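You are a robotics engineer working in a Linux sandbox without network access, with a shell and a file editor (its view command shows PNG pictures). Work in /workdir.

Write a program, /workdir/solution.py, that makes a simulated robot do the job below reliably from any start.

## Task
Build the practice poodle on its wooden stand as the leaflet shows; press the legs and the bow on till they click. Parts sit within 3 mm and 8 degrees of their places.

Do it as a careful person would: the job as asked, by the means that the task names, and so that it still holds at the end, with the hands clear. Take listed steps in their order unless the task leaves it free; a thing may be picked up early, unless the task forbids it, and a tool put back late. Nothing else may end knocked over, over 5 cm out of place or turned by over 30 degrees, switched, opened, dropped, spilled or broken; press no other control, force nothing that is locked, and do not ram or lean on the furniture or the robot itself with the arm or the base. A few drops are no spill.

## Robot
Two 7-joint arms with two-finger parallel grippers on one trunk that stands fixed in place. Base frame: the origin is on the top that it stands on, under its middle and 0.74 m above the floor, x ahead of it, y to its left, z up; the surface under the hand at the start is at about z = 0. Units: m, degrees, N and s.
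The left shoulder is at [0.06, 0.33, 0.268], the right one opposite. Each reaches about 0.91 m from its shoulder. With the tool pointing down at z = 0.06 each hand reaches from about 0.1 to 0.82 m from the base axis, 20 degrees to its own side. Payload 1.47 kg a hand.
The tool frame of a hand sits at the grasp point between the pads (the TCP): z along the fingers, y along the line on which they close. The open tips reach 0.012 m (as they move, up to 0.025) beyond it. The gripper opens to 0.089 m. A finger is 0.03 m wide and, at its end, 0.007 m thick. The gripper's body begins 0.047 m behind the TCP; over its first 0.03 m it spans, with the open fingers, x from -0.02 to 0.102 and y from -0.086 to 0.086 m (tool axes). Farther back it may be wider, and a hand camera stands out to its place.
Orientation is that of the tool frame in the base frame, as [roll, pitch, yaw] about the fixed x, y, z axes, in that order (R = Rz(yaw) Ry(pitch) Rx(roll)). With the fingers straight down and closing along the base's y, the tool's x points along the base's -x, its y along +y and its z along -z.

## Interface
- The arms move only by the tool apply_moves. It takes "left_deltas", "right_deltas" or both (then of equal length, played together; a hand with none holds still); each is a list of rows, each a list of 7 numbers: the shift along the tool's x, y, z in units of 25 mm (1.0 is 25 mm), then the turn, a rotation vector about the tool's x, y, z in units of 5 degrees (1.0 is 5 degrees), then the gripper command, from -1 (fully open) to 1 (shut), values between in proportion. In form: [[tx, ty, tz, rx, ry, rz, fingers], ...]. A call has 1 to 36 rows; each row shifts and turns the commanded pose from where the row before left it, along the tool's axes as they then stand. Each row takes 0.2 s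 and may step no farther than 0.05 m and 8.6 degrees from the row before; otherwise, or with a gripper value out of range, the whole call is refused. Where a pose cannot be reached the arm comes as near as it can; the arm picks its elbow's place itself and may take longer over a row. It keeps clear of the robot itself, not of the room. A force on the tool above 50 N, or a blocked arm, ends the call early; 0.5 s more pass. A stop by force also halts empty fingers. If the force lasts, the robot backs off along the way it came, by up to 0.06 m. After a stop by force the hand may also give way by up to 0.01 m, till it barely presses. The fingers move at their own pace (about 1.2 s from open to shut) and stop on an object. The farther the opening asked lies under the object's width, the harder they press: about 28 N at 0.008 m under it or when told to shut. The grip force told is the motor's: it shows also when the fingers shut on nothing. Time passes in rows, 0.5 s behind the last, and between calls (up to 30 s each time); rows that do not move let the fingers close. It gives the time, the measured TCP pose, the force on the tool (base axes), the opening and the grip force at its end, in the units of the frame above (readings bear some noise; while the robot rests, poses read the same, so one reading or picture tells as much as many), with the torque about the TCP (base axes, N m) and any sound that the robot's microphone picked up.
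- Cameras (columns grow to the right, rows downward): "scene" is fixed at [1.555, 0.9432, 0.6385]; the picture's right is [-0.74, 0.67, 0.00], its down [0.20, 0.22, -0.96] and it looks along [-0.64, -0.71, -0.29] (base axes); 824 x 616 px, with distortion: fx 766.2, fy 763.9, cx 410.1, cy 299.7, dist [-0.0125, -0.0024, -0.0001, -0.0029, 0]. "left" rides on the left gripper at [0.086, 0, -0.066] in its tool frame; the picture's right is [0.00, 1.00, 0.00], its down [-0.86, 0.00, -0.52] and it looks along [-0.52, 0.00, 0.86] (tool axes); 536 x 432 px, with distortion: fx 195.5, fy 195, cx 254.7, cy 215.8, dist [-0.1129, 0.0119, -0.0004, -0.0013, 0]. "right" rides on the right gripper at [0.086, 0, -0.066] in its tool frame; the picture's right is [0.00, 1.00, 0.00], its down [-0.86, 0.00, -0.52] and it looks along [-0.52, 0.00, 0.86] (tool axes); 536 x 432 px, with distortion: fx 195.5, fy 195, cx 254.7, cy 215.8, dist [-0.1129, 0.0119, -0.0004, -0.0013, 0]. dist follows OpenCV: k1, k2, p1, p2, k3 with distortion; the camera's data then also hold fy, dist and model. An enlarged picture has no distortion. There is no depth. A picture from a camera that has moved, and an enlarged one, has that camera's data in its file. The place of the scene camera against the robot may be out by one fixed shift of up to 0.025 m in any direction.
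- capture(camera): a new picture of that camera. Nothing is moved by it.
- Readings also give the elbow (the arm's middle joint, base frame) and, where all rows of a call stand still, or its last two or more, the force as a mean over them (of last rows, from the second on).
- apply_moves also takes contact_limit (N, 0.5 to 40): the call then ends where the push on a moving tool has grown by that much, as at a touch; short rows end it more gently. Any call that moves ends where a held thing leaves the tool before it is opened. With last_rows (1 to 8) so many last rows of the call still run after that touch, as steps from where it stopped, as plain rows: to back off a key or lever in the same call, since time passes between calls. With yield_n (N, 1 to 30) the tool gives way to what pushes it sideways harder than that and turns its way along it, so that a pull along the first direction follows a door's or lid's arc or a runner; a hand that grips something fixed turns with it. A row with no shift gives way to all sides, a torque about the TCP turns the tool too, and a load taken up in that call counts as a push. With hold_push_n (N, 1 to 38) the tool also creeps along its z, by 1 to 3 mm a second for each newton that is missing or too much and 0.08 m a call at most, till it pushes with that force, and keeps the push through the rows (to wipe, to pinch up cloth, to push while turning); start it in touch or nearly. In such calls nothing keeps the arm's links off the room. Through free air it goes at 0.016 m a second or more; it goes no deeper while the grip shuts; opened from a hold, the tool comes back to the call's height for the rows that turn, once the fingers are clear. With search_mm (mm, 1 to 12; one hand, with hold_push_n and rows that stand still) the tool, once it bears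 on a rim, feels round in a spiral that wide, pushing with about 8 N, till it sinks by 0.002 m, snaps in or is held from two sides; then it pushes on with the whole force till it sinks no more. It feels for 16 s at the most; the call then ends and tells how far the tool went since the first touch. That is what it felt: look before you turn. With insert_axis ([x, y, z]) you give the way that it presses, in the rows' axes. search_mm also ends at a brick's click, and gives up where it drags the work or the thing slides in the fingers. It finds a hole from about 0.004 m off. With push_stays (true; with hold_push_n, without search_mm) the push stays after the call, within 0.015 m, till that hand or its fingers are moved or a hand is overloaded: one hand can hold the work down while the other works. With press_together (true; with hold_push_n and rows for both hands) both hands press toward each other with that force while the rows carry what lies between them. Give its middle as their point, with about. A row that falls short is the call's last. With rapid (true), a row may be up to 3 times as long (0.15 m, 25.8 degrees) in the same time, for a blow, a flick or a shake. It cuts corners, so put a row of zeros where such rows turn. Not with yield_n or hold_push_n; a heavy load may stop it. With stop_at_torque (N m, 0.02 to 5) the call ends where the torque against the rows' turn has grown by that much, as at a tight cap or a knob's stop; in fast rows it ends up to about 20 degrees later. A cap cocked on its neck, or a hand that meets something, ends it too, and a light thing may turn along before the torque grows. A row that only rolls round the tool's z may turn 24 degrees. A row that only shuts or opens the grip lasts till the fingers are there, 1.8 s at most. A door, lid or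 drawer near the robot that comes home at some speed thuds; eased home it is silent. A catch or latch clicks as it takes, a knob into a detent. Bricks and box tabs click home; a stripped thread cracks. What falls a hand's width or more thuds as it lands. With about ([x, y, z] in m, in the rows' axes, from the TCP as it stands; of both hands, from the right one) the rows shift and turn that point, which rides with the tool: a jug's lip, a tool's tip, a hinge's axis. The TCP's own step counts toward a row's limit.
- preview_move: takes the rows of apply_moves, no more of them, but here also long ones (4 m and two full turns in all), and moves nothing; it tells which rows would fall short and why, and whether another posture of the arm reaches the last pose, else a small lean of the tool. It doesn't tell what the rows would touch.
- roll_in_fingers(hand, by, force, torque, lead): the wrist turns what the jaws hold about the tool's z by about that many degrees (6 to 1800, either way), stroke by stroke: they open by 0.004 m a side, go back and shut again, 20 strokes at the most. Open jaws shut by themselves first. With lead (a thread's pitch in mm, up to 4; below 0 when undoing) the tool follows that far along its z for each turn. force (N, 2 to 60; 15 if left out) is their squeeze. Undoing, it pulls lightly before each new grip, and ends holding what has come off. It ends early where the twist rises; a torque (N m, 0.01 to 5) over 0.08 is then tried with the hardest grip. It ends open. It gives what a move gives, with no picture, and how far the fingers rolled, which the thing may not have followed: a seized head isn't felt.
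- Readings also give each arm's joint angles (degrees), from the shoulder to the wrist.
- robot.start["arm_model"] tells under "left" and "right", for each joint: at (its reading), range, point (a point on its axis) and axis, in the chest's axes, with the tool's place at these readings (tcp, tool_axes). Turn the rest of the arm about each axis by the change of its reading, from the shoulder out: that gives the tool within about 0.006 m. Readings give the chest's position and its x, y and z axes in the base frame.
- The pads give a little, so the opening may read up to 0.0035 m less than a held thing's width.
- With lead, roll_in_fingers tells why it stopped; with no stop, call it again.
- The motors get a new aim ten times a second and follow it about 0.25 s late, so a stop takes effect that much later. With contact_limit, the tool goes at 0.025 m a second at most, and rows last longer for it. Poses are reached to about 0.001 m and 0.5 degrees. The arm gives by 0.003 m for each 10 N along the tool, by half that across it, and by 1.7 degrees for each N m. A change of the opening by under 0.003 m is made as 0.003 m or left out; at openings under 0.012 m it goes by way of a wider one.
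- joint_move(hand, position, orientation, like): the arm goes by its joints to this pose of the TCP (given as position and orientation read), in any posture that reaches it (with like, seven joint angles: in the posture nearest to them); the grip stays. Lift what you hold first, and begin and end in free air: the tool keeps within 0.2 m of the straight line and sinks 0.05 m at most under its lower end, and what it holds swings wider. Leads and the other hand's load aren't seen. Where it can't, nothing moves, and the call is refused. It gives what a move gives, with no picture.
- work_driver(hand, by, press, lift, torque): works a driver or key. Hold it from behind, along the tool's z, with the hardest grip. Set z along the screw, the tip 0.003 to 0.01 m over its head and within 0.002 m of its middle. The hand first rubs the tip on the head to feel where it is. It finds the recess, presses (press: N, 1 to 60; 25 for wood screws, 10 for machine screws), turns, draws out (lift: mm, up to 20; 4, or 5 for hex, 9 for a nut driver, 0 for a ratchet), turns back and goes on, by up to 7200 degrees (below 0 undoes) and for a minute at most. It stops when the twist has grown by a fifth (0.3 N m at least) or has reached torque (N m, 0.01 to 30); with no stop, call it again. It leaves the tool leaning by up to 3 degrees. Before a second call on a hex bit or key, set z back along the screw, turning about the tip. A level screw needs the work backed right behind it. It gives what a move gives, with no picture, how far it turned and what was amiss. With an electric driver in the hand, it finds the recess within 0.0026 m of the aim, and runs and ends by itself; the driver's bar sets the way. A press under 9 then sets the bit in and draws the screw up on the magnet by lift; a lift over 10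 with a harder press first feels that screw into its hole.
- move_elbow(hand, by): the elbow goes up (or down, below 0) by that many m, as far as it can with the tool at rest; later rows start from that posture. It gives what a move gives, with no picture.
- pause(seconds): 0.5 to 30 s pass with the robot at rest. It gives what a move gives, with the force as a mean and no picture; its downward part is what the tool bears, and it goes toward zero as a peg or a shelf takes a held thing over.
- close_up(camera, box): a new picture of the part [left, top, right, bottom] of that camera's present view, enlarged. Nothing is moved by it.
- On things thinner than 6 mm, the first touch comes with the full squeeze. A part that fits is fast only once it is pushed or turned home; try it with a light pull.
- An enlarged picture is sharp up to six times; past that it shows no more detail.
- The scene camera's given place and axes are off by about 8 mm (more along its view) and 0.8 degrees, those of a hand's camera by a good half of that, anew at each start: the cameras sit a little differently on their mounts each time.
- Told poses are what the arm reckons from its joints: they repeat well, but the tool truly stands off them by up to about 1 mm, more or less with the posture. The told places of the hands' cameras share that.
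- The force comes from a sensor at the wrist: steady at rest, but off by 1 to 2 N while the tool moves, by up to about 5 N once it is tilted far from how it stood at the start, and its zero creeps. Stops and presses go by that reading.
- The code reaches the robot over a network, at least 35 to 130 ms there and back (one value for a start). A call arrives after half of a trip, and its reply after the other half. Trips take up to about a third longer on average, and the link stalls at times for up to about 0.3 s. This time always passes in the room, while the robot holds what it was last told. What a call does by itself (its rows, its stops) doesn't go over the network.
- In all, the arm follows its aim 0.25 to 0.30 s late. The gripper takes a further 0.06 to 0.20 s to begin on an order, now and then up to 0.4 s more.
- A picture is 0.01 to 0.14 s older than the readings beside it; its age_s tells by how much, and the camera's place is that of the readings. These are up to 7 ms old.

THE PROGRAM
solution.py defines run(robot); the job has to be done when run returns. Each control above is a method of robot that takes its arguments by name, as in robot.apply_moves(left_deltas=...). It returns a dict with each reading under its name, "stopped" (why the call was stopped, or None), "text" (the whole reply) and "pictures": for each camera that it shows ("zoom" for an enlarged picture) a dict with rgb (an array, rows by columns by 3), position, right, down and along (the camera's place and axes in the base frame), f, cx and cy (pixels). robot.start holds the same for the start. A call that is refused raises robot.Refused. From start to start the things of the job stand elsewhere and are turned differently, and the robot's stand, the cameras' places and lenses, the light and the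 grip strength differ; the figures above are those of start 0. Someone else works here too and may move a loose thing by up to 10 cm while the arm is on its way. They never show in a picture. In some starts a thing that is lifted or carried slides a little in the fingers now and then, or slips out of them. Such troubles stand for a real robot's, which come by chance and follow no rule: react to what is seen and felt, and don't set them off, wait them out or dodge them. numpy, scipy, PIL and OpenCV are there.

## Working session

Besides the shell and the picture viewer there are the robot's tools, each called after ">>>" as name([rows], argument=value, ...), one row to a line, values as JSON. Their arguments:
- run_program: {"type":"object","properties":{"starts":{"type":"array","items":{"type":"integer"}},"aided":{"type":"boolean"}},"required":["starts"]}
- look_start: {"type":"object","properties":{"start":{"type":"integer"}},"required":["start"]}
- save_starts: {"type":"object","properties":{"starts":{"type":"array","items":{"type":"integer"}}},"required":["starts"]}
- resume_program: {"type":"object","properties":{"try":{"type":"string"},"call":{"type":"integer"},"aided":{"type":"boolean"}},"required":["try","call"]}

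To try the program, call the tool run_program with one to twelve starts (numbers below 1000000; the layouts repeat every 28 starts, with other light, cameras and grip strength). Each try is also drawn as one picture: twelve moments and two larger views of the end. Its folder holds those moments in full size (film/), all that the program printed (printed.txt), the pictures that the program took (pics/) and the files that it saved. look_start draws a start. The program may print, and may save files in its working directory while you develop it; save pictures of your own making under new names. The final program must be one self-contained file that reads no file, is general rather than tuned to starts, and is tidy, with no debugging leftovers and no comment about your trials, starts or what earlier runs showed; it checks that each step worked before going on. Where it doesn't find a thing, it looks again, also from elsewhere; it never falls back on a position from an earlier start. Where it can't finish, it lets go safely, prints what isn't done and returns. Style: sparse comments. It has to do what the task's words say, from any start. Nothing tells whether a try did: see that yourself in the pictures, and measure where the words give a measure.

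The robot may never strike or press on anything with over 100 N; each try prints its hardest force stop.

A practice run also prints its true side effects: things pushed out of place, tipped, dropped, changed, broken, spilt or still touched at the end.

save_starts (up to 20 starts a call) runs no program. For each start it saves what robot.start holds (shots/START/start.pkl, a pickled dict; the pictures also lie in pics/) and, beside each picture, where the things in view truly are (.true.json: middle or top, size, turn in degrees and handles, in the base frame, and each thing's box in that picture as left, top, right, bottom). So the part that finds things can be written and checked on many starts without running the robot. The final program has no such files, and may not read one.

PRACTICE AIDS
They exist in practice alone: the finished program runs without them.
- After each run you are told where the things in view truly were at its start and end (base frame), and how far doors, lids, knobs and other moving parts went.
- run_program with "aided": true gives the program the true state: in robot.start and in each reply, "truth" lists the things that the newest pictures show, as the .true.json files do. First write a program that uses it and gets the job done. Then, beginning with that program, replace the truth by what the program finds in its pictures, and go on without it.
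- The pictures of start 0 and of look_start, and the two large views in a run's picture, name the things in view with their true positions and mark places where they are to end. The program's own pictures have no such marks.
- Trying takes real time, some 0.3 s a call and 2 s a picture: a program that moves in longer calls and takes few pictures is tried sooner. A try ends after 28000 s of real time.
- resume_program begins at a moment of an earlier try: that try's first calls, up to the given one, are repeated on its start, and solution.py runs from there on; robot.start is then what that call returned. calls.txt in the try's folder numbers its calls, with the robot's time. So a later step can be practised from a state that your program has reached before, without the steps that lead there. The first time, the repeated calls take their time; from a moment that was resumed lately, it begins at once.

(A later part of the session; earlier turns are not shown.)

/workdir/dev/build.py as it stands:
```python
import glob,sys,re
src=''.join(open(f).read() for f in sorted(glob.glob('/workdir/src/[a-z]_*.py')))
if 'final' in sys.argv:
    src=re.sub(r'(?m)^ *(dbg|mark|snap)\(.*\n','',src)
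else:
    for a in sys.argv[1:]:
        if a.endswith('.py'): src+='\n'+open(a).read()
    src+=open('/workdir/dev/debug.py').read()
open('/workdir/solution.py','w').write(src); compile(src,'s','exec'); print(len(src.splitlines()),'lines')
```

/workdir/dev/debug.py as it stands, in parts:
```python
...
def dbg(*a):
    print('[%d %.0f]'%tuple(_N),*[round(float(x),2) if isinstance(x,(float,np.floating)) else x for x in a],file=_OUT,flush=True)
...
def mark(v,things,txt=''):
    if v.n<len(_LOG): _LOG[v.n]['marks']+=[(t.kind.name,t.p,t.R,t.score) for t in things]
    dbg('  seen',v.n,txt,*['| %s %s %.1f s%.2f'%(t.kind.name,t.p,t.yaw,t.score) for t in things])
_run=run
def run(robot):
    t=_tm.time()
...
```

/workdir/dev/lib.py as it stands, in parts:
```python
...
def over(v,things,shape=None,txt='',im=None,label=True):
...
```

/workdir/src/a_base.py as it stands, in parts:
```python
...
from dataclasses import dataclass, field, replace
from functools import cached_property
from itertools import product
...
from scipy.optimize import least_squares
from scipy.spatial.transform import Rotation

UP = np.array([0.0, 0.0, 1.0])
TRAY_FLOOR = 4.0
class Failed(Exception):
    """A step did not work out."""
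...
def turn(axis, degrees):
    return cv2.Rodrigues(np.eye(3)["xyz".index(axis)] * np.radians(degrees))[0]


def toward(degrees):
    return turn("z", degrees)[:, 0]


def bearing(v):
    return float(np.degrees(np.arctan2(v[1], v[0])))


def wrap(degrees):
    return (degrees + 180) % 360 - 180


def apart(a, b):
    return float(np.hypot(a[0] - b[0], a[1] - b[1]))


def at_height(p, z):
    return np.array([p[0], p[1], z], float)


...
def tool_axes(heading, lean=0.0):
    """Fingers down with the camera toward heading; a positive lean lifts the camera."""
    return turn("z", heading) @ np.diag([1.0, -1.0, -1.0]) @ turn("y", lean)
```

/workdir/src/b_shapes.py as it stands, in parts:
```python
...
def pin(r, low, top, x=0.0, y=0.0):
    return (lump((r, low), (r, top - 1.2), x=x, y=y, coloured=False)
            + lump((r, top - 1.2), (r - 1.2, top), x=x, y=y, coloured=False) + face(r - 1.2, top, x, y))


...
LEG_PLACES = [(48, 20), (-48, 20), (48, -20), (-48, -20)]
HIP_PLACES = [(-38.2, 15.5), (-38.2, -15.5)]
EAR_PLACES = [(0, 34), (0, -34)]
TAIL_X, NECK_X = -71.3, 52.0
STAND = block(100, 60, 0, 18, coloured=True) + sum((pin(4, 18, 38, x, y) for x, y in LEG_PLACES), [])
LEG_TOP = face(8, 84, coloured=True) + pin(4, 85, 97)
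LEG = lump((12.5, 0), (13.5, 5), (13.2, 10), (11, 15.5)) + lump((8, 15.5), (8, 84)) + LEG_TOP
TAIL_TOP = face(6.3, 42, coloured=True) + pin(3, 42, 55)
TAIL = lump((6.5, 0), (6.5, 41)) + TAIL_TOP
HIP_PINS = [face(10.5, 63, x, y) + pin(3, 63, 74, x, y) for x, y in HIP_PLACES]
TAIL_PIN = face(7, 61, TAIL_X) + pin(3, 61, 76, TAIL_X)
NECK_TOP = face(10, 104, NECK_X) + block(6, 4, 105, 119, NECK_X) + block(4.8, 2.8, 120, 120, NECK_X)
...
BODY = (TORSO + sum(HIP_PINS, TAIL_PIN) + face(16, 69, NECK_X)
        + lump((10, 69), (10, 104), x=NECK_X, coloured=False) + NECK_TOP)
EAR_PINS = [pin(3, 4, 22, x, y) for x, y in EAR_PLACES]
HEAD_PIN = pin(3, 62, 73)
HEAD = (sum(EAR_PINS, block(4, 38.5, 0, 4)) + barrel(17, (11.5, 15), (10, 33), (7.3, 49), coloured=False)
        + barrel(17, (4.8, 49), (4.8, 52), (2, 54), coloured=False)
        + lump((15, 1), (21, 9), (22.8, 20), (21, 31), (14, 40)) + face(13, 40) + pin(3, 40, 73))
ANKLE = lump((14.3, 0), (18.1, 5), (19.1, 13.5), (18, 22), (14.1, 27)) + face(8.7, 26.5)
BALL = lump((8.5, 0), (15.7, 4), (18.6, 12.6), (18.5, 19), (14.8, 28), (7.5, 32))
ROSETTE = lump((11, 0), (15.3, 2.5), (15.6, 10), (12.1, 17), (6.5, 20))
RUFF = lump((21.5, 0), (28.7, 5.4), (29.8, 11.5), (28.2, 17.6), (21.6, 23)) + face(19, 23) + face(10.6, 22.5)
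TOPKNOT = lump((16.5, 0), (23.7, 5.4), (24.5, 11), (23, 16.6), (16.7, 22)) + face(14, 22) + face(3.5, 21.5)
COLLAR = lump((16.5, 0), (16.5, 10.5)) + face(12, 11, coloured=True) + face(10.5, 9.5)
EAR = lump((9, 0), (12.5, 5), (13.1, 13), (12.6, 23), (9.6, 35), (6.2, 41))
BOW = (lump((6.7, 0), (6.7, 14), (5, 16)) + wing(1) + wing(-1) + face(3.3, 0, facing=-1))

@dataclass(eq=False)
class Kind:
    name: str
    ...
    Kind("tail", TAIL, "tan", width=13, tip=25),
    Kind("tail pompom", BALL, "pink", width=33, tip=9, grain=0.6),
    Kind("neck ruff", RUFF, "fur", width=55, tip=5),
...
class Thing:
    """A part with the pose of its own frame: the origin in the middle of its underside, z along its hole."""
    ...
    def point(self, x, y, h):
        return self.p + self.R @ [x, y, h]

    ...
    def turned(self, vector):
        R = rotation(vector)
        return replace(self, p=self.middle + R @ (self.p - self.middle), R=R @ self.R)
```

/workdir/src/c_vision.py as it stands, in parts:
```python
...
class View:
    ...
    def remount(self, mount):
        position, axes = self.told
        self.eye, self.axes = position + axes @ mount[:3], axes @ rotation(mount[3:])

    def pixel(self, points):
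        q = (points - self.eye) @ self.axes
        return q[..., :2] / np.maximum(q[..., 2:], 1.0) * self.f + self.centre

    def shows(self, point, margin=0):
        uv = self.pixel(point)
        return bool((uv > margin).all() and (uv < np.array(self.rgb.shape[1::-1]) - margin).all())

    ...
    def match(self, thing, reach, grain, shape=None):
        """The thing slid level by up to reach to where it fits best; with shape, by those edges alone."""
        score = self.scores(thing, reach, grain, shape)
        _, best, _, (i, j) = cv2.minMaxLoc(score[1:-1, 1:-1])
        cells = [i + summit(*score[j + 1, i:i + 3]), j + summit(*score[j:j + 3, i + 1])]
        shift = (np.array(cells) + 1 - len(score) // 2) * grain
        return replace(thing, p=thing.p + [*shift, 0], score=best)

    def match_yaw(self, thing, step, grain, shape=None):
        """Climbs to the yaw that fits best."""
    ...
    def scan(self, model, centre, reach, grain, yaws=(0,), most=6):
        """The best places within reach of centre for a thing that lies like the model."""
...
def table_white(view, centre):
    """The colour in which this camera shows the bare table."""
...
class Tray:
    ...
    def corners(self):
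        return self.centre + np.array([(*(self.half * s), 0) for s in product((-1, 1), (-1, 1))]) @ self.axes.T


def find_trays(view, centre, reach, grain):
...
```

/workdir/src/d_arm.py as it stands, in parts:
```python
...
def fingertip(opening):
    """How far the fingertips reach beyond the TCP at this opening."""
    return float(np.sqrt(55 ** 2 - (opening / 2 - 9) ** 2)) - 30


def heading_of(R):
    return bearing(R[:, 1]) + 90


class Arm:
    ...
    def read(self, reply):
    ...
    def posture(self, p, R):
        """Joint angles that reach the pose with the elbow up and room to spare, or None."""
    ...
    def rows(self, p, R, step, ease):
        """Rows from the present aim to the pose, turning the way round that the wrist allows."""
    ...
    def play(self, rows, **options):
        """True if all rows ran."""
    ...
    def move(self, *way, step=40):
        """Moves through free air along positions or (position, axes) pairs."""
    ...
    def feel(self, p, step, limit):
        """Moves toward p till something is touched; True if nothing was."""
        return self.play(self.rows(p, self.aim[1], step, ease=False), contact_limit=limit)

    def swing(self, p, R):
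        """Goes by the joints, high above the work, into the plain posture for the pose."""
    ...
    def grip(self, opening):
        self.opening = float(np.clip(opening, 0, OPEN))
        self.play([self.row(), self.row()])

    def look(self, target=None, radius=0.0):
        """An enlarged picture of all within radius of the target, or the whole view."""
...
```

View /workdir/v/a.png

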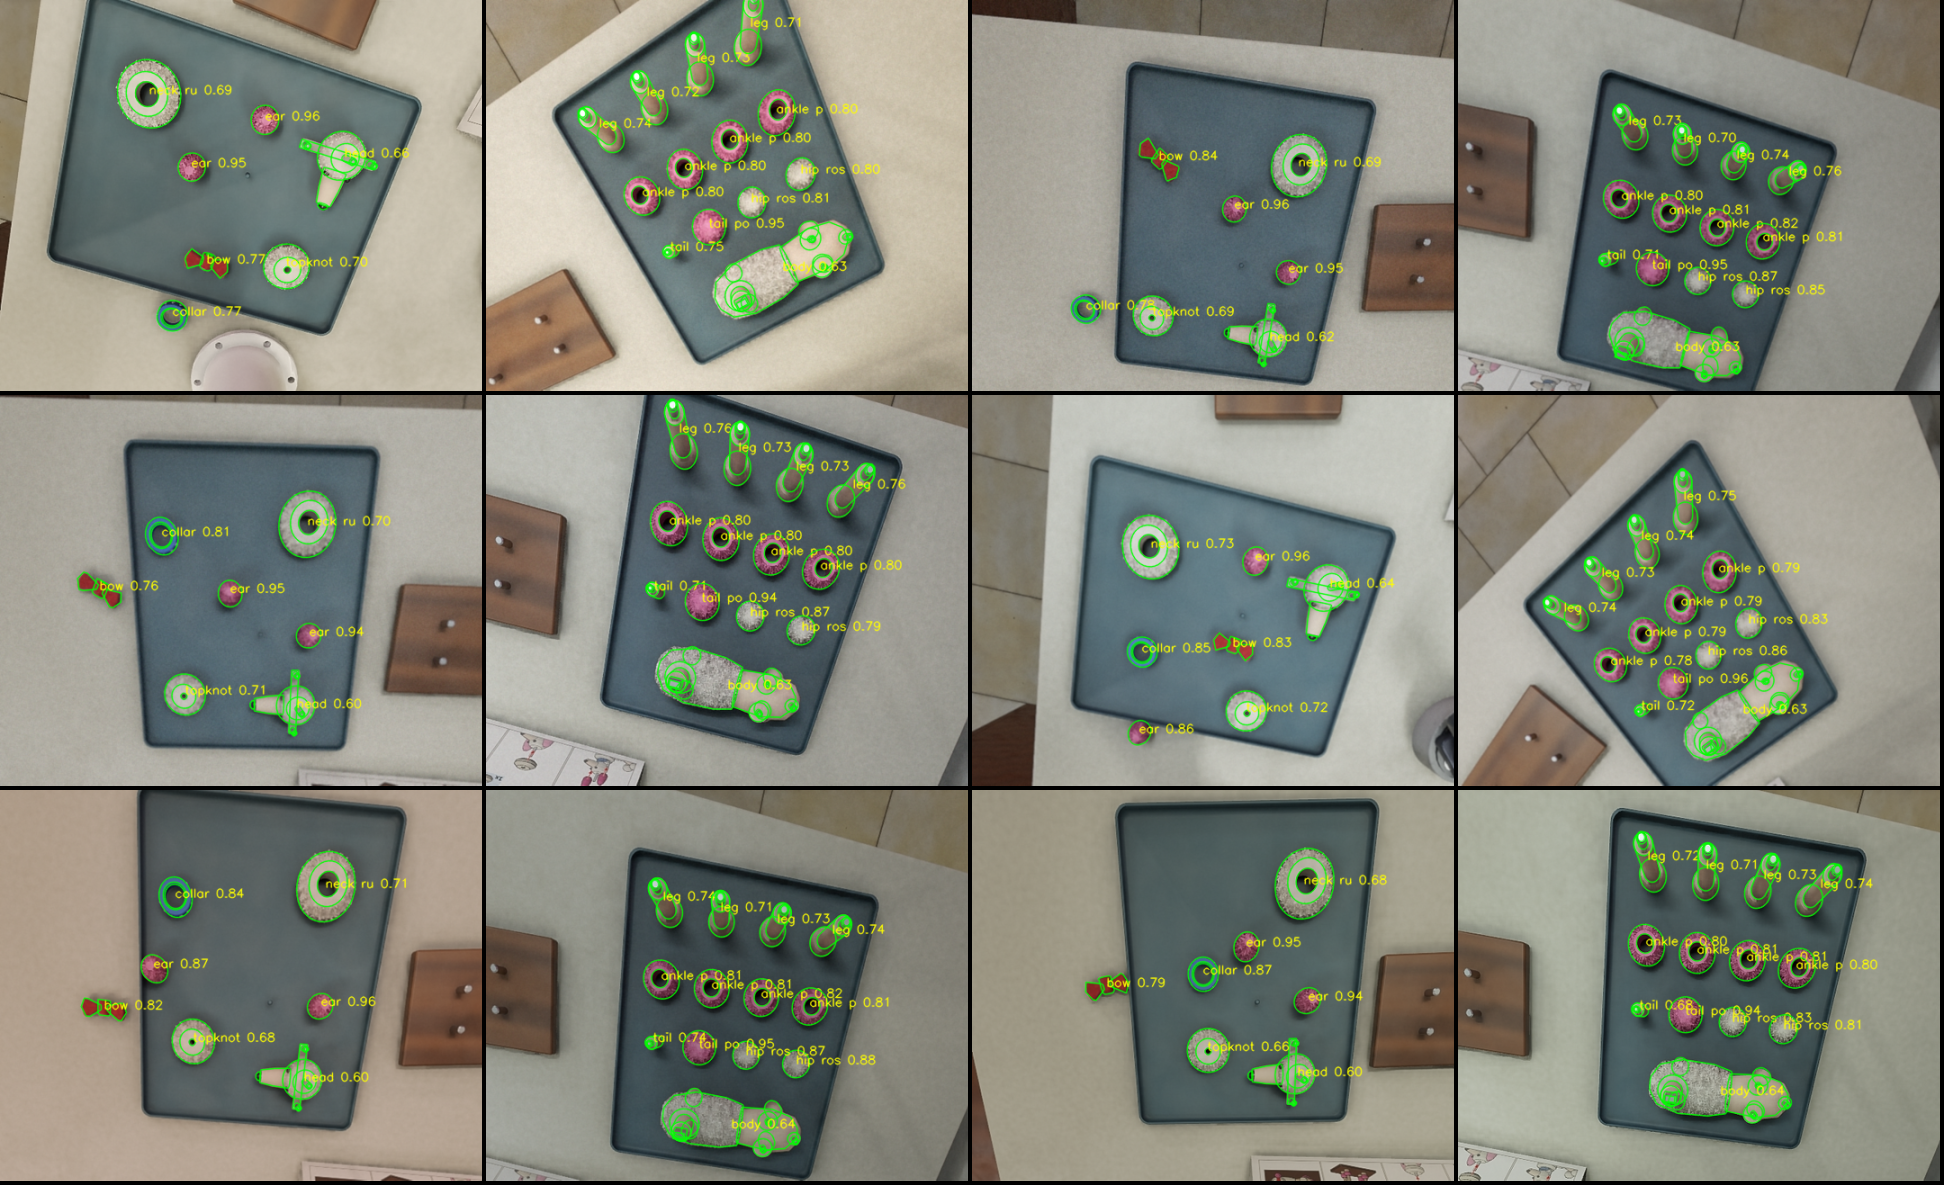

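```bash
cd /workdir && python - <<'E'
s=open('src/b_shapes.py').read()
a=s.index('@dataclass(eq=False)\nclass Kind'); b=s.index('@dataclass(eq=False)\nclass Thing')
s=s[:a]+'''def skin(corners, spacing):
    """Points spread over the convex hull of the corners."""
    a, b, c = corners[ConvexHull(corners, qhull_options="QJ").simplices].transpose(1, 0, 2)
    areas = np.linalg.norm(np.cross(b - a, c - a), axis=1) / 2
    random = np.random.default_rng(0)
    picked = random.choice(len(areas), int(6 * areas.sum() / spacing ** 2) + 1, p=areas / areas.sum())
    u, v, w = random.dirichlet([1, 1, 1], len(picked)).T[..., None]
    points = np.vstack([corners, u * a[picked] + v * b[picked] + w * c[picked]])
    return points[np.unique(np.floor(points / spacing), axis=0, return_index=True)[1]]


@dataclass(eq=False)
class Kind:
    """A kind of part. mark is its sharpest feature; it is gripped across width with the fingertips at height tip."""
    name: str
    shape: list
    colour: str
    mark: list = None
    side: str = "right"
    width: float = 0.0
    tip: float = 0.0
    round: bool = True
    grain: float = 1.25

    @cached_property
    def points(self):
        return np.vstack([skin(piece.points, 3.0) for piece in self.shape])

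    @cached_property
    def height(self):
        return max(piece.points[:, 2].max() for piece in self.shape)

    @cached_property
    def radius(self):
        return float(np.hypot(*self.points[:, :2].T).max())


KINDS = {kind.name: kind for kind in (
    Kind("stand", STAND, "wood", round=False),
    Kind("leg", LEG, "tan", LEG_TOP, width=16, tip=50),
    Kind("ankle pompom", ANKLE, "pink", ANKLE[-1:], width=34, tip=11),
    Kind("body", BODY, "fur", sum(HIP_PINS, TAIL_PIN) + NECK_TOP, width=56, tip=28, round=False, grain=3),
    Kind("hip rosette", ROSETTE, "fur", width=27, tip=4),
    Kind("tail", TAIL, "tan", TAIL_TOP, width=13, tip=25),
    Kind("tail pompom", BALL, "pink", width=33, tip=8),
    Kind("neck ruff", RUFF, "fur", RUFF[-1:], "left", width=55, tip=5),
    Kind("collar", COLLAR, "blue", COLLAR, "left", width=33, tip=2.5),
    Kind("head", HEAD, "fur", sum(EAR_PINS, HEAD_PIN), "left", width=6, tip=44, round=False, grain=2),
    Kind("ear", EAR, "pink", None, "left", width=22, tip=8),
    Kind("topknot", TOPKNOT, "fur", TOPKNOT[-1:], "left", width=45, tip=6),
    Kind("bow", BOW, "red", BOW, "left", width=47, tip=2, round=False, grain=1.5),
)}


@dataclass
class Step:
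    """Where a part goes, in the stand's frame (x toward the head), and the peg that it goes over."""
    kind: Kind
    seat: tuple
    peg: list
    clicks: bool = False

    @property
    def top(self):
        return max(piece.points[:, 2].max() for piece in self.peg)


def shifted(shape, *offset):
    return [replace(piece, points=piece.points + offset) for piece in shape]


STEPS = [
    *(Step(KINDS["leg"], (x, y, 18), pin(4, 18, 38, x, y), clicks=True) for x, y in LEG_PLACES),
    *(Step(KINDS["ankle pompom"], (x, y, 34), shifted(LEG_TOP, x, y, 18)) for x, y in LEG_PLACES),
    Step(KINDS["body"], (0, 0, 103), sum((shifted(LEG_TOP, x, y, 18) for x, y in LEG_PLACES), [])),
    *(Step(KINDS["hip rosette"], (x, y, 166), shifted(peg, 0, 0, 103)) for (x, y), peg in zip(HIP_PLACES, HIP_PINS)),
    Step(KINDS["tail"], (TAIL_X, 0, 164), shifted(TAIL_PIN, 0, 0, 103)),
    Step(KINDS["tail pompom"], (TAIL_X, 0, 206), shifted(TAIL_TOP, TAIL_X, 0, 164)),
    Step(KINDS["neck ruff"], (NECK_X, 0, 172), shifted(NECK_TOP, 0, 0, 103)),
    Step(KINDS["collar"], (NECK_X, 0, 195), shifted(NECK_TOP, 0, 0, 103)),
    Step(KINDS["head"], (NECK_X, 0, 208), shifted(NECK_TOP, 0, 0, 103)),
    *(Step(KINDS["ear"], (NECK_X, y, 212), shifted(peg, NECK_X, 0, 208)) for (_, y), peg in zip(EAR_PLACES, EAR_PINS)),
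    Step(KINDS["topknot"], (NECK_X, 0, 248), shifted(HEAD_PIN, NECK_X, 0, 208)),
    Step(KINDS["bow"], (NECK_X, 0, 270), shifted(HEAD_PIN, NECK_X, 0, 208), clicks=True),
]


'''+s[b:]
open('src/b_shapes.py','w').write(s)
s=open('src/a_base.py').read()
s=s.replace('from scipy.spatial.transform','from scipy.spatial import ConvexHull, KDTree\nfrom scipy.spatial.transform')
open('src/a_base.py','w').write(s)
E
cat > src/e_plan.py <<'E'
# ---------------------------------------------------------------- planning

@lru_cache(maxsize=None)
def hand_points(opening):
    """The outside of the hand in the tool frame."""
    def box(xs, ys, zs, spacing):
        return skin(np.array(list(product(xs, ys, zs)), float), spacing)

    gap, tip = opening / 2, fingertip(opening)
    link = [(gap + 4, tip - 42), (gap + 15, tip - 42), (54 + 0.39 * opening, -37 - 0.3 * opening), (30, -70)]
    finger = np.vstack([box((-15, 15), (gap, gap + 6.5), (tip, tip - 41), 4),
                        box((-8, 8), (gap + 6.5, gap + 13.5), (tip - 9, tip - 41), 4),
                        skin(np.array([(x, y, z) for y, z in link for x in (-12, 12)], float), 8)])
    return np.vstack([finger, finger * [1, -1, 1], box((-27, 27), (-53, 53), (-47, -90), 10),
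                      box((78, 108), (-15, 15), (-62, -95), 10), box((-57, 45), (-50, 50), (-85, -290), 25)])


@dataclass
class Hold:
    """A part's pose in the tool frame."""
    kind: Kind
    p: np.ndarray
    R: np.ndarray

    @classmethod
    def of(cls, thing, p, R):
        return cls(thing.kind, R.T @ (thing.p - p), R.T @ thing.R)

    def thing(self, p, R):
        return Thing(self.kind, p + R @ self.p, R @ self.R)

    def tool(self, p, R):
        """The tool's pose that brings the part to the given one."""
        axes = R @ self.R.T
        return p - axes @ self.p, axes


class Room:
    """What the hand must keep clear of."""

    def __init__(self, points):
        self.points, self.tree = points, KDTree(points)

    def clearance(self, p, R, opening):
        return float(min(self.tree.query(p + hand_points(round(opening)) @ R.T, distance_upper_bound=15)[0].min(), 15))

    def height(self, a, b, reach):
        """The highest point within reach of the level way from a to b."""
        way, offsets = (b - a)[:2], self.points[:, :2] - a[:2]
        along = np.clip(offsets @ way / (way @ way + 1e-9), 0, 1)
        near = np.linalg.norm(offsets - along[:, None] * way, axis=1) < reach
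        return float(self.points[near, 2].max(initial=0))


def grasps(thing, opening):
    """Tool poses that take the thing, each with a penalty."""
    kind, reach = thing.kind, fingertip(thing.kind.width)
    spot, sideways = thing.p, [0]
    headings = {"body": [180], "head": range(0, 360, 90)}.get(kind.name, range(0, 360, 15))
    headings = [thing.yaw + heading for heading in headings]
    tip = thing.p[2] + kind.tip
    if kind.name == "body":
        spot = thing.point(8, 0, 0)
    if kind.name == "ear":
        sideways = [-6, 6]
    if kind.name == "bow":
        spot, headings, tip = thing.point(0, 0, 16), [bearing(thing.R[:, 2])], thing.p[2] - 6.7 + kind.tip
    for heading, offset in product(headings, sideways):
        R = tool_axes(heading)
        yield at_height(spot, tip) + R @ [offset, 0, -reach], R, 0.0


E
cat > src/f_build.py <<'E'
# ---------------------------------------------------------------- building

class Builder:
    def __init__(self, robot):
        self.robot = robot
        self.arms = {side: Arm(robot, side) for side in ("left", "right")}
        self.stand, self.trays, self.loose, self.done = None, {}, [], 0
        self.hold = None

    def floor(self, p):
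        return TRAY_FLOOR if any(tray.inset(p) > 0 for tray in self.trays.values()) else 0.0

    def room(self, without=None):
        things = [thing for thing in self.loose if thing is not without] + [self.stand]
        things += [Thing(step.kind, self.stand.point(*step.seat), self.stand.R) for step in STEPS[:self.done]]
        clouds = [thing.p + thing.kind.points @ thing.R.T for thing in things]
        for tray in self.trays.values():
            edge = np.linspace(-1, 1, 90)
            outline = np.array([*product(edge, (-1, 1)), *product((-1, 1), edge)])
            for inset in (1, 6):
                clouds.append(tray.centre + np.c_[outline * (tray.half - inset), np.full(360, 9)] @ tray.axes.T)
        return Room(np.vstack(clouds))

    def park(self, arm):
        arm.swing(at_height(arm.shoulder + [250, 0.1 * arm.shoulder[1], 0], 420), tool_axes(0, 20))

    def find_stand(self, view):
        if self.stand is not None:
            seen = view.match_yaw(view.match(self.stand, 15, 2.0, STAND[:1]), 0.7, 1.2, STAND[:1])
            mark(view, [seen])
            if seen.score > 0.4:
                self.stand = seen
                return True
        centre = np.array([480.0, 0, 0]) if self.stand is None else self.stand.p
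        for seen in view.scan(Thing(KINDS["stand"], np.zeros(3)), centre, 250, 4, range(0, 180, 10), 1):
            mark(view, [seen])
            if seen.score > 0.45:
                facing = 100 if self.stand is None else self.stand.yaw
                self.stand = seen if abs(wrap(seen.yaw - facing)) < 90 else seen.turned(180 * UP)
                return True
        return False

    def calibrate(self, arm):
        """Finds how the hand's camera sits on its mount, from the stand's pins seen from several sides."""
        sights = []
        centre, azimuth = self.stand.p, arm.azimuth(self.stand.p)
        for heading, lean, back, z in ((0, 0, 86, 190), (-110, 0, 0, 130), (0, 0, 0, 130), (110, 0, 0, 130),
                                       (60, -20, 0, 110)):
            R = tool_axes(azimuth + heading, lean)
            arm.swing(at_height(centre - back * toward(azimuth + heading), z), R)
            view = arm.look(self.stand.point(0, 0, 30), 72)
            pins = view.match_yaw(view.match(self.stand, 18, 0.8, STAND[1:]), 1.0, 0.6, STAND[1:])
            mark(view, [pins])
            for k, (x, y) in enumerate(LEG_PLACES):
                seen = view.match(view.match(pins, 4, 0.4, pin(4, 18, 38, x, y)), 1, 0.2, pin(4, 28, 38, x, y))
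                if seen.score > 0.3 and view.shows(seen.point(x, y, 38), 15):
                    sights.append((view, k, view.pixel(seen.point(x, y, 38))))

        def misses(x):
            tops = x[6:].reshape(4, 3)
            errors = [[10 * (tops[:, 2].mean() - 38)]]
            for view, k, uv in sights:
                view.remount(x[:6])
                errors.append((view.pixel(tops[k]) - uv) / view.f * np.linalg.norm(view.eye - tops[k]))
            return np.concatenate(errors)

        guess = np.concatenate([arm.mount] + [self.stand.point(x, y, 38) for x, y in LEG_PLACES])
        fit = least_squares(misses, guess, loss="soft_l1", f_scale=0.3)
        dbg("cal", arm.side, len(sights), np.abs(fit.fun).mean(), np.abs(fit.fun).max(), fit.x)
        if len(sights) < 15 or np.percentile(np.abs(fit.fun), 90) > 0.6:
            return False
        arm.mount, tops = fit.x[:6], fit.x[6:].reshape(4, 3)
        self.stand = replace(self.stand, p=at_height(tops.mean(0), 0), R=turn("z", bearing([1, -1, 1, -1] @ tops)))
        return True

    def get_ready(self, arm):
        for _ in range(3):
            self.park(arm)
            view = arm.look()
            view.white = arm.white = table_white(view, np.array([420.0, 0.3 * arm.shoulder[1], 0]))
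            if self.find_stand(view) and self.calibrate(arm):
                view.remount(arm.mount)
                trays = [tray for tray in find_trays(view, self.stand.p, 600, 3)
                         if (tray.centre - self.stand.p)[1] * arm.shoulder[1] > 0]
                if trays:
                    self.trays[arm.side] = trays[0]
                    return
        raise Failed("the stand or a tray was not found")

    def look_over(self, arm, centre, radius):
        azimuth = arm.azimuth(centre)
        eye = at_height(arm.shoulder + toward(azimuth) * np.clip(apart(centre, arm.shoulder), 300, 560), 500)
        R = tool_axes(azimuth, 10)
        arm.swing(eye - R @ arm.camera, R)
        return arm.look(centre, radius)

    def recognise(self, view, thing):
        kind = thing.kind
        thing = replace(thing, p=at_height(thing.p, self.floor(thing.middle) + 6.7 * (kind.name == "bow")))
        thing = view.match(thing, 5, kind.grain)
        sharp = view.match(thing, 2, 0.7, kind.mark).score if kind.mark else 1
        mark(view, [thing], "sharp %.2f" % sharp)
        return thing if thing.score > (0.5 if kind.mark else 0.62) and sharp > 0.25 else None

    def take_stock(self, arm):
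        tray = self.trays[arm.side]
        centre = tray.centre + tray.axes[:, 1] * (30 if arm.side == "left" else 0)
        view = self.look_over(arm, centre, 230)
        wanted = [step.kind for step in STEPS[self.done:] if step.kind.side == arm.side]
        found = [self.recognise(view, thing) for thing in self.loose if thing.kind.side == arm.side]
        found = [thing for thing in found if thing]
        if len(found) < len(wanted):
            for seen in find_trays(view, tray.centre, 260, 1.5):
                self.trays[arm.side] = seen
            for kind in sorted(dict.fromkeys(wanted), key=lambda k: k.mark is None):
                missing = wanted.count(kind) - sum(thing.kind is kind for thing in found)
                model = Thing(kind, 10.7 * UP, turn("y", 90)) if kind.name == "bow" else Thing(kind, TRAY_FLOOR * UP)
                yaws = (0,) if kind.round else range(0, 360, 15)
                for thing in view.scan(model, centre, 250, kind.grain, yaws) if missing else []:
                    if missing and all(apart(thing.middle, other.middle) > 18 for other in found):
                        thing = self.recognise(view, thing)
                        if thing:
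                            found.append(thing)
                            missing -= 1
        self.loose = [thing for thing in self.loose if thing.kind.side != arm.side] + found

    def measure(self, arm, thing):
        kind = thing.kind
        view = arm.look(thing.middle, max(kind.radius, kind.height / 3) + 15)
        seen = view.match(thing, 8, 0.9)
        if not kind.round:
            seen = view.match_yaw(seen, 2, 0.9)
        mark(view, [seen])
        if seen.score < 0.4:
            raise Failed(f"the {kind.name} is no longer where it was")
        if kind.mark:
            seen = view.match(seen, 2, 0.25, kind.mark)
            if not kind.round:
                seen = view.match_yaw(seen, 0.5, 0.3, kind.mark)
            mark(view, [seen])
        return seen

    def placing(self, arm, step, hold):
        """The best turn of the part on the poodle for this hold, or None."""
        room, options = self.room(), []
        for yaw in range(0, 360, 15) if step.kind.round else (0, 180) if step.kind.name == "bow" else (0,):
            lie = self.stand.R @ turn("z", yaw - (heading_of(hold.R.T) if step.kind.round else 0))
            p, R = hold.tool(self.stand.point(*step.seat), lie)
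            twist = abs(wrap(heading_of(R) - arm.azimuth(p)))
            options.append((min(room.clearance(p, R, step.kind.width + 8), 8) - twist / 50, p, R, lie))
        for merit, p, R, lie in sorted(options, key=lambda option: -option[0]):
            if all(arm.posture(p + z * UP, R) is not None for z in (0, 120)):
                dbg("placing", merit, heading_of(R), room.clearance(p, R, step.kind.width + 8))
                return self.stand.R.T @ lie
        return None

    def choose_grasp(self, arm, step, thing, room):
        options = []
        opening = thing.kind.width + 12
        for p, R, penalty in grasps(thing, opening):
            twist = abs(wrap(heading_of(R) - arm.azimuth(p)))
            options.append((min(room.clearance(p, R, opening), 10) - twist / 50 - penalty, p, R))
        for merit, p, R in sorted(options, key=lambda option: -option[0]):
            hold = Hold.of(thing, p, R)
            if all(arm.posture(p + z * UP, R) is not None for z in (0, 110)) and self.placing(arm, step, hold) is not None:
                dbg("grasp", merit, heading_of(R), room.clearance(p, R, opening))
                return hold, opening
        raise Failed(f"the {thing.kind.name} is out of reach")

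    def pick(self, arm, step):
        kind = step.kind
        self.take_stock(arm)
        choice = [thing for thing in self.loose if thing.kind is kind]
        if not choice:
            raise Failed(f"no {kind.name} in sight")
        known = min(choice, key=lambda thing: apart(thing.p, self.stand.p))
        room = self.room(without=known)
        hold, arm.opening = self.choose_grasp(arm, step, known, room)
        p, R = hold.tool(known.p, known.R)
        aside = known.middle - R @ arm.camera
        z = max(room.height(aside, p, 60), known.p[2] + kind.height + 10, 60) + 45
        arm.move((at_height(aside, max(z, 200)), R), at_height(aside, z))
        thing = self.measure(arm, known)
        p, R = hold.tool(thing.p, thing.R)
        arm.move((at_height(p, z), R))
        if apart(self.measure(arm, thing).p, thing.p) > 3:
            raise Failed(f"the {kind.name} has moved")
        arm.move(p + 8 * UP, step=20)
        arm.feel(p, 4, 5)
        arm.grip(kind.width - 12)
        self.loose.remove(known)
        self.hold = Hold.of(thing, arm.p, arm.R)
        dbg("hold", self.hold.p, arm.width)
        self.hold.p[1] = 0
        if abs(arm.width - kind.width) > 6:
            raise Failed(f"the {kind.name} was not gripped")
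        self.in_hand(arm)

    def in_hand(self, arm):
        thing = self.hold.thing(arm.p, arm.R)
        view = arm.look(thing.middle, max(thing.kind.radius, thing.kind.height / 2) + 15)
        mark(view, [thing])

    def find_peg(self, arm, step):
        x, y, _ = step.seat
        wide = step.kind.name == "body"
        view = arm.look(self.stand.point(x, y, step.top - 5), 70 if wide else 25)
        seen = view.match(view.match(self.stand, 8, 0.5, step.peg), 1, 0.2, step.peg)
        mark(view, [seen], "peg")
        return seen

    def mount(self, arm, step):
        hold, room = self.hold, self.room()
        lie = self.placing(arm, step, hold)
        rise = step.top - step.seat[2]
        p, R = hold.tool(self.stand.point(*step.seat), self.stand.R @ lie)
        aside = self.stand.point(*step.seat) - R @ arm.camera
        hang = arm.p[2] - hold.thing(arm.p, arm.R).p[2]
        z = max(room.height(arm.p, aside, 70 + step.kind.radius) + hang + 20, p[2] + rise + 45)
        if step.kind.name == "bow":
            arm.move(at_height(arm.p, 400), step=25)
            arm.swing(at_height(p, 400), R)
        else:
            arm.move(at_height(arm.p, z), (at_height(aside, z), R), step=25)
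        self.find_stand(arm.look(self.stand.p, 140))
        base = self.find_peg(arm, step)
        p, R = hold.tool(base.point(*step.seat), base.R @ lie)
        arm.move((at_height(p, arm.aim[0][2]), R), p + (rise + 15 + 1.1 * min(step.kind.radius, 30)) * UP, step=25)
        other = self.find_peg(arm, step)
        dbg("pegdiff", R.T @ (other.p - base.p))
        self.in_hand(arm)
        arm.move(p + (rise + 2) * UP, step=12)
        dbg("landing", arm.p - p - (rise + 2) * UP)
        free = arm.feel(p + (rise - 6) * UP, 1.5, 4) and arm.feel(p + 4 * UP, 5, 5) and arm.feel(p - 2 * UP, 1.0, 3)
        dbg("inserted", free, arm.p - p, arm.force)
        if step.clicks:
            arm.feel(p - 14 * UP, 1.0, 36)
            dbg("pressed", arm.p - p, arm.force)
            arm.play(arm.rows(p, R, 5, False))
        arm.grip(step.kind.width + 9)
        self.hold = None
        self.done += 1
        arm.move(at_height(arm.p, max(self.room().height(p, p, 150) + 50, arm.p[2] + 50)), step=25)
        seat = Thing(step.kind, base.point(*step.seat), base.R @ lie)
        view = arm.look(seat.middle, max(step.kind.radius, step.kind.height / 2) + 15)
        seen = view.match(seat, 8, 0.9)
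        mark(view, [seen], "check %s" % (seen.p - seat.p))

    def build(self):
        for arm in self.arms.values():
            self.park(arm)
        for arm in self.arms.values():
            self.get_ready(arm)
            self.take_stock(arm)
            self.park(arm)
        self.carry_on()

    def carry_on(self):
        for step in STEPS[self.done:]:
            arm = self.arms[step.kind.side]
            snap(self)
            dbg("STEP", self.done, step.kind.name)
            self.pick(arm, step)
            self.mount(arm, step)
            if step.kind.name in ("tail pompom", "bow"):
                self.park(arm)


E
cat > src/z_run.py <<'E'
def run(robot):
    Builder(robot).build()
E
sed -i 's/from functools import cached_property$/from functools import cached_property, lru_cache/' src/a_base.py
python - <<'E'
s=open('/workdir/dev/debug.py').read()
s=s.replace("_run=run\n",'''def snap(b):
    T=lambda t:(t.kind.name,t.p,t.R)
    d=dict(arms={h:{k:v for k,v in a.__dict__.items() if k not in('robot','heard')} for h,a in b.arms.items()},stand=T(b.stand),loose=[T(t) for t in b.loose],trays={k:t.__dict__ for k,t in b.trays.items()},done=b.done,call=_N[0])
    _pk.dump(d,open('snap%d.pkl'%b.done,'wb'))
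_run=run
''')
open('/workdir/dev/debug.py','w').write(s)
E
python dev/build.py
```

```text
1000 lines
```

>>> run_program(starts=[0,7], aided=true)

```text
start 0: the program ran to its end; ended at 211 s after 137 calls; force stops 0; side effects: pd cuff3 is still touched; pressed on notions chest with the arm or base; picture: runs/011_start0/film.png
truly, at the start (base frame, m): poodle stand middle [0.544, 0.042, 0.019], turned -90.0 degrees; ankle pompom middle [0.532, -0.324, 0.018], turned 85.0 degrees; ankle pompom middle [0.536, -0.269, 0.018], turned 85.0 degrees; ankle pompom middle [0.541, -0.214, 0.018], turned 85.0 degrees; ankle pompom middle [0.545, -0.16, 0.018], turned 85.0 degrees; poodle body middle [0.397, -0.248, 0.064], turned 85.0 degrees; hip rosette middle [0.469, -0.319, 0.014], turned 85.0 degrees; hip rosette middle [0.474, -0.259, 0.014], turned 85.0 degrees; poodle tail middle [0.48, -0.154, 0.032], turned 85.0 degrees; tail pompom middle [0.478, -0.204, 0.02], turned 85.0 degrees; neck ruff middle [0.64, 0.234, 0.016], turned 82.0 degrees; poodle collar middle [0.485, 0.486, 0.006], turned 20.0 degrees; poodle head middle [0.454, 0.275, 0.041], turned 82.0 degrees; poodle ear middle [0.53, 0.239, 0.025], turned 82.0 degrees; poodle ear middle [0.598, 0.303, 0.025], turned 85.0 degrees; topknot middle [0.478, 0.401, 0.015], turned -85.0 degrees
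truly, at the end (base frame, m): poodle stand middle [0.544, 0.043, 0.019], turned -90.0 degrees; ankle pompom middle [0.532, -0.324, 0.018], turned 85.0 degrees; ankle pompom middle [0.536, -0.269, 0.018], turned 85.0 degrees; ankle pompom middle [0.541, -0.214, 0.018], turned 85.0 degrees; ankle pompom middle [0.545, -0.16, 0.018], turned 85.0 degrees; poodle body middle [0.397, -0.248, 0.064], turned 85.0 degrees; hip rosette middle [0.469, -0.319, 0.014], turned 85.0 degrees; hip rosette middle [0.474, -0.259, 0.014], turned 85.0 degrees; poodle tail middle [0.48, -0.154, 0.032], turned 85.0 degrees; tail pompom middle [0.478, -0.204, 0.02], turned 85.0 degrees; neck ruff middle [0.64, 0.234, 0.016], turned 82.0 degrees; poodle collar middle [0.485, 0.486, 0.006], turned 20.0 degrees; poodle head middle [0.454, 0.275, 0.041], turned 82.0 degrees; poodle ear middle [0.53, 0.239, 0.025], turned 82.0 degrees; poodle ear middle [0.598, 0.303, 0.025], turned 85.0 degrees; topknot middle [0.478, 0.401, 0.015], turned -85.0 degrees
Traceback (most recent call last):
  File "solution.py", line 997, in run
    try: _run(_Spy(robot))
         ~~~~^^^^^^^^^^^^^
  File "solution.py", line 956, in run
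    Builder(robot).build()
    ~~~~~~~~~~~~~~~~~~~~^^
  File "solution.py", line 942, in build
    self.carry_on()
    ~~~~~~~~~~~~~^^
  File "solution.py", line 949, in carry_on
    self.pick(arm, step)
    ~~~~~~~~~^^^^^^^^^^^
  File "solution.py", line 882, in pick
    raise Failed(f"the {kind.name} was not gripped")
<run_path>.Failed: the ankle pompom was not gripped

real 243 cpu 8 calls [137, 210.5] pics 53

start 7: the program ran to its end; ended at 216 s after 137 calls; force stops 0; side effects: pd cuff3 is still touched; pressed on notions chest with the arm or base; picture: runs/011_start7/film.png
truly, at the start (base frame, m): poodle stand middle [0.486, 0.092, 0.019], turned 91.0 degrees; ankle pompom middle [0.553, -0.272, 0.018], turned 94.0 degrees; ankle pompom middle [0.549, -0.217, 0.018], turned 94.0 degrees; ankle pompom middle [0.545, -0.162, 0.018], turned 94.0 degrees; ankle pompom middle [0.541, -0.107, 0.018], turned 94.0 degrees; poodle body middle [0.408, -0.217, 0.064], turned 94.0 degrees; hip rosette middle [0.49, -0.276, 0.014], turned 94.0 degrees; hip rosette middle [0.486, -0.217, 0.014], turned 94.0 degrees; poodle tail middle [0.476, -0.112, 0.032], turned 94.0 degrees; tail pompom middle [0.482, -0.162, 0.02], turned 94.0 degrees; neck ruff middle [0.562, 0.295, 0.016], turned 92.0 degrees; poodle collar middle [0.525, 0.462, 0.01], turned 130.0 degrees; poodle head middle [0.372, 0.304, 0.041], turned 92.0 degrees; poodle ear middle [0.452, 0.281, 0.025], turned 92.0 degrees; poodle ear middle [0.503, 0.341, 0.025], turned -16.0 degrees; topknot middle [0.56, 0.4, 0.015], turned 178.0 degrees
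truly, at the end (base frame, m): poodle stand middle [0.486, 0.092, 0.019], turned 91.0 degrees; ankle pompom middle [0.553, -0.272, 0.018], turned 94.0 degrees; ankle pompom middle [0.549, -0.217, 0.018], turned 94.0 degrees; ankle pompom middle [0.545, -0.162, 0.018], turned 94.0 degrees; ankle pompom middle [0.573, -0.125, 0.022], turned 80.0 degrees; poodle body middle [0.408, -0.217, 0.064], turned 94.0 degrees; hip rosette middle [0.49, -0.276, 0.014], turned 94.0 degrees; hip rosette middle [0.486, -0.217, 0.014], turned 94.0 degrees; poodle tail middle [0.476, -0.112, 0.032], turned 94.0 degrees; tail pompom middle [0.482, -0.162, 0.02], turned 94.0 degrees; neck ruff middle [0.562, 0.295, 0.016], turned 92.0 degrees; poodle collar middle [0.525, 0.462, 0.01], turned 130.0 degrees; poodle head middle [0.372, 0.304, 0.041], turned 92.0 degrees; poodle ear middle [0.452, 0.281, 0.025], turned 92.0 degrees; poodle ear middle [0.503, 0.341, 0.025], turned -16.0 degrees; topknot middle [0.56, 0.4, 0.015], turned 178.0 degrees
Traceback (most recent call last):
  File "solution.py", line 997, in run
    try: _run(_Spy(robot))
         ~~~~^^^^^^^^^^^^^
  File "solution.py", line 956, in run
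    Builder(robot).build()
    ~~~~~~~~~~~~~~~~~~~~^^
  File "solution.py", line 942, in build
    self.carry_on()
    ~~~~~~~~~~~~~^^
  File "solution.py", line 949, in carry_on
    self.pick(arm, step)
    ~~~~~~~~~^^^^^^^^^^^
  File "solution.py", line 882, in pick
    raise Failed(f"the {kind.name} was not gripped")
<run_path>.Failed: the ankle pompom was not gripped

real 262 cpu 9 calls [137, 215.9] pics 53
```

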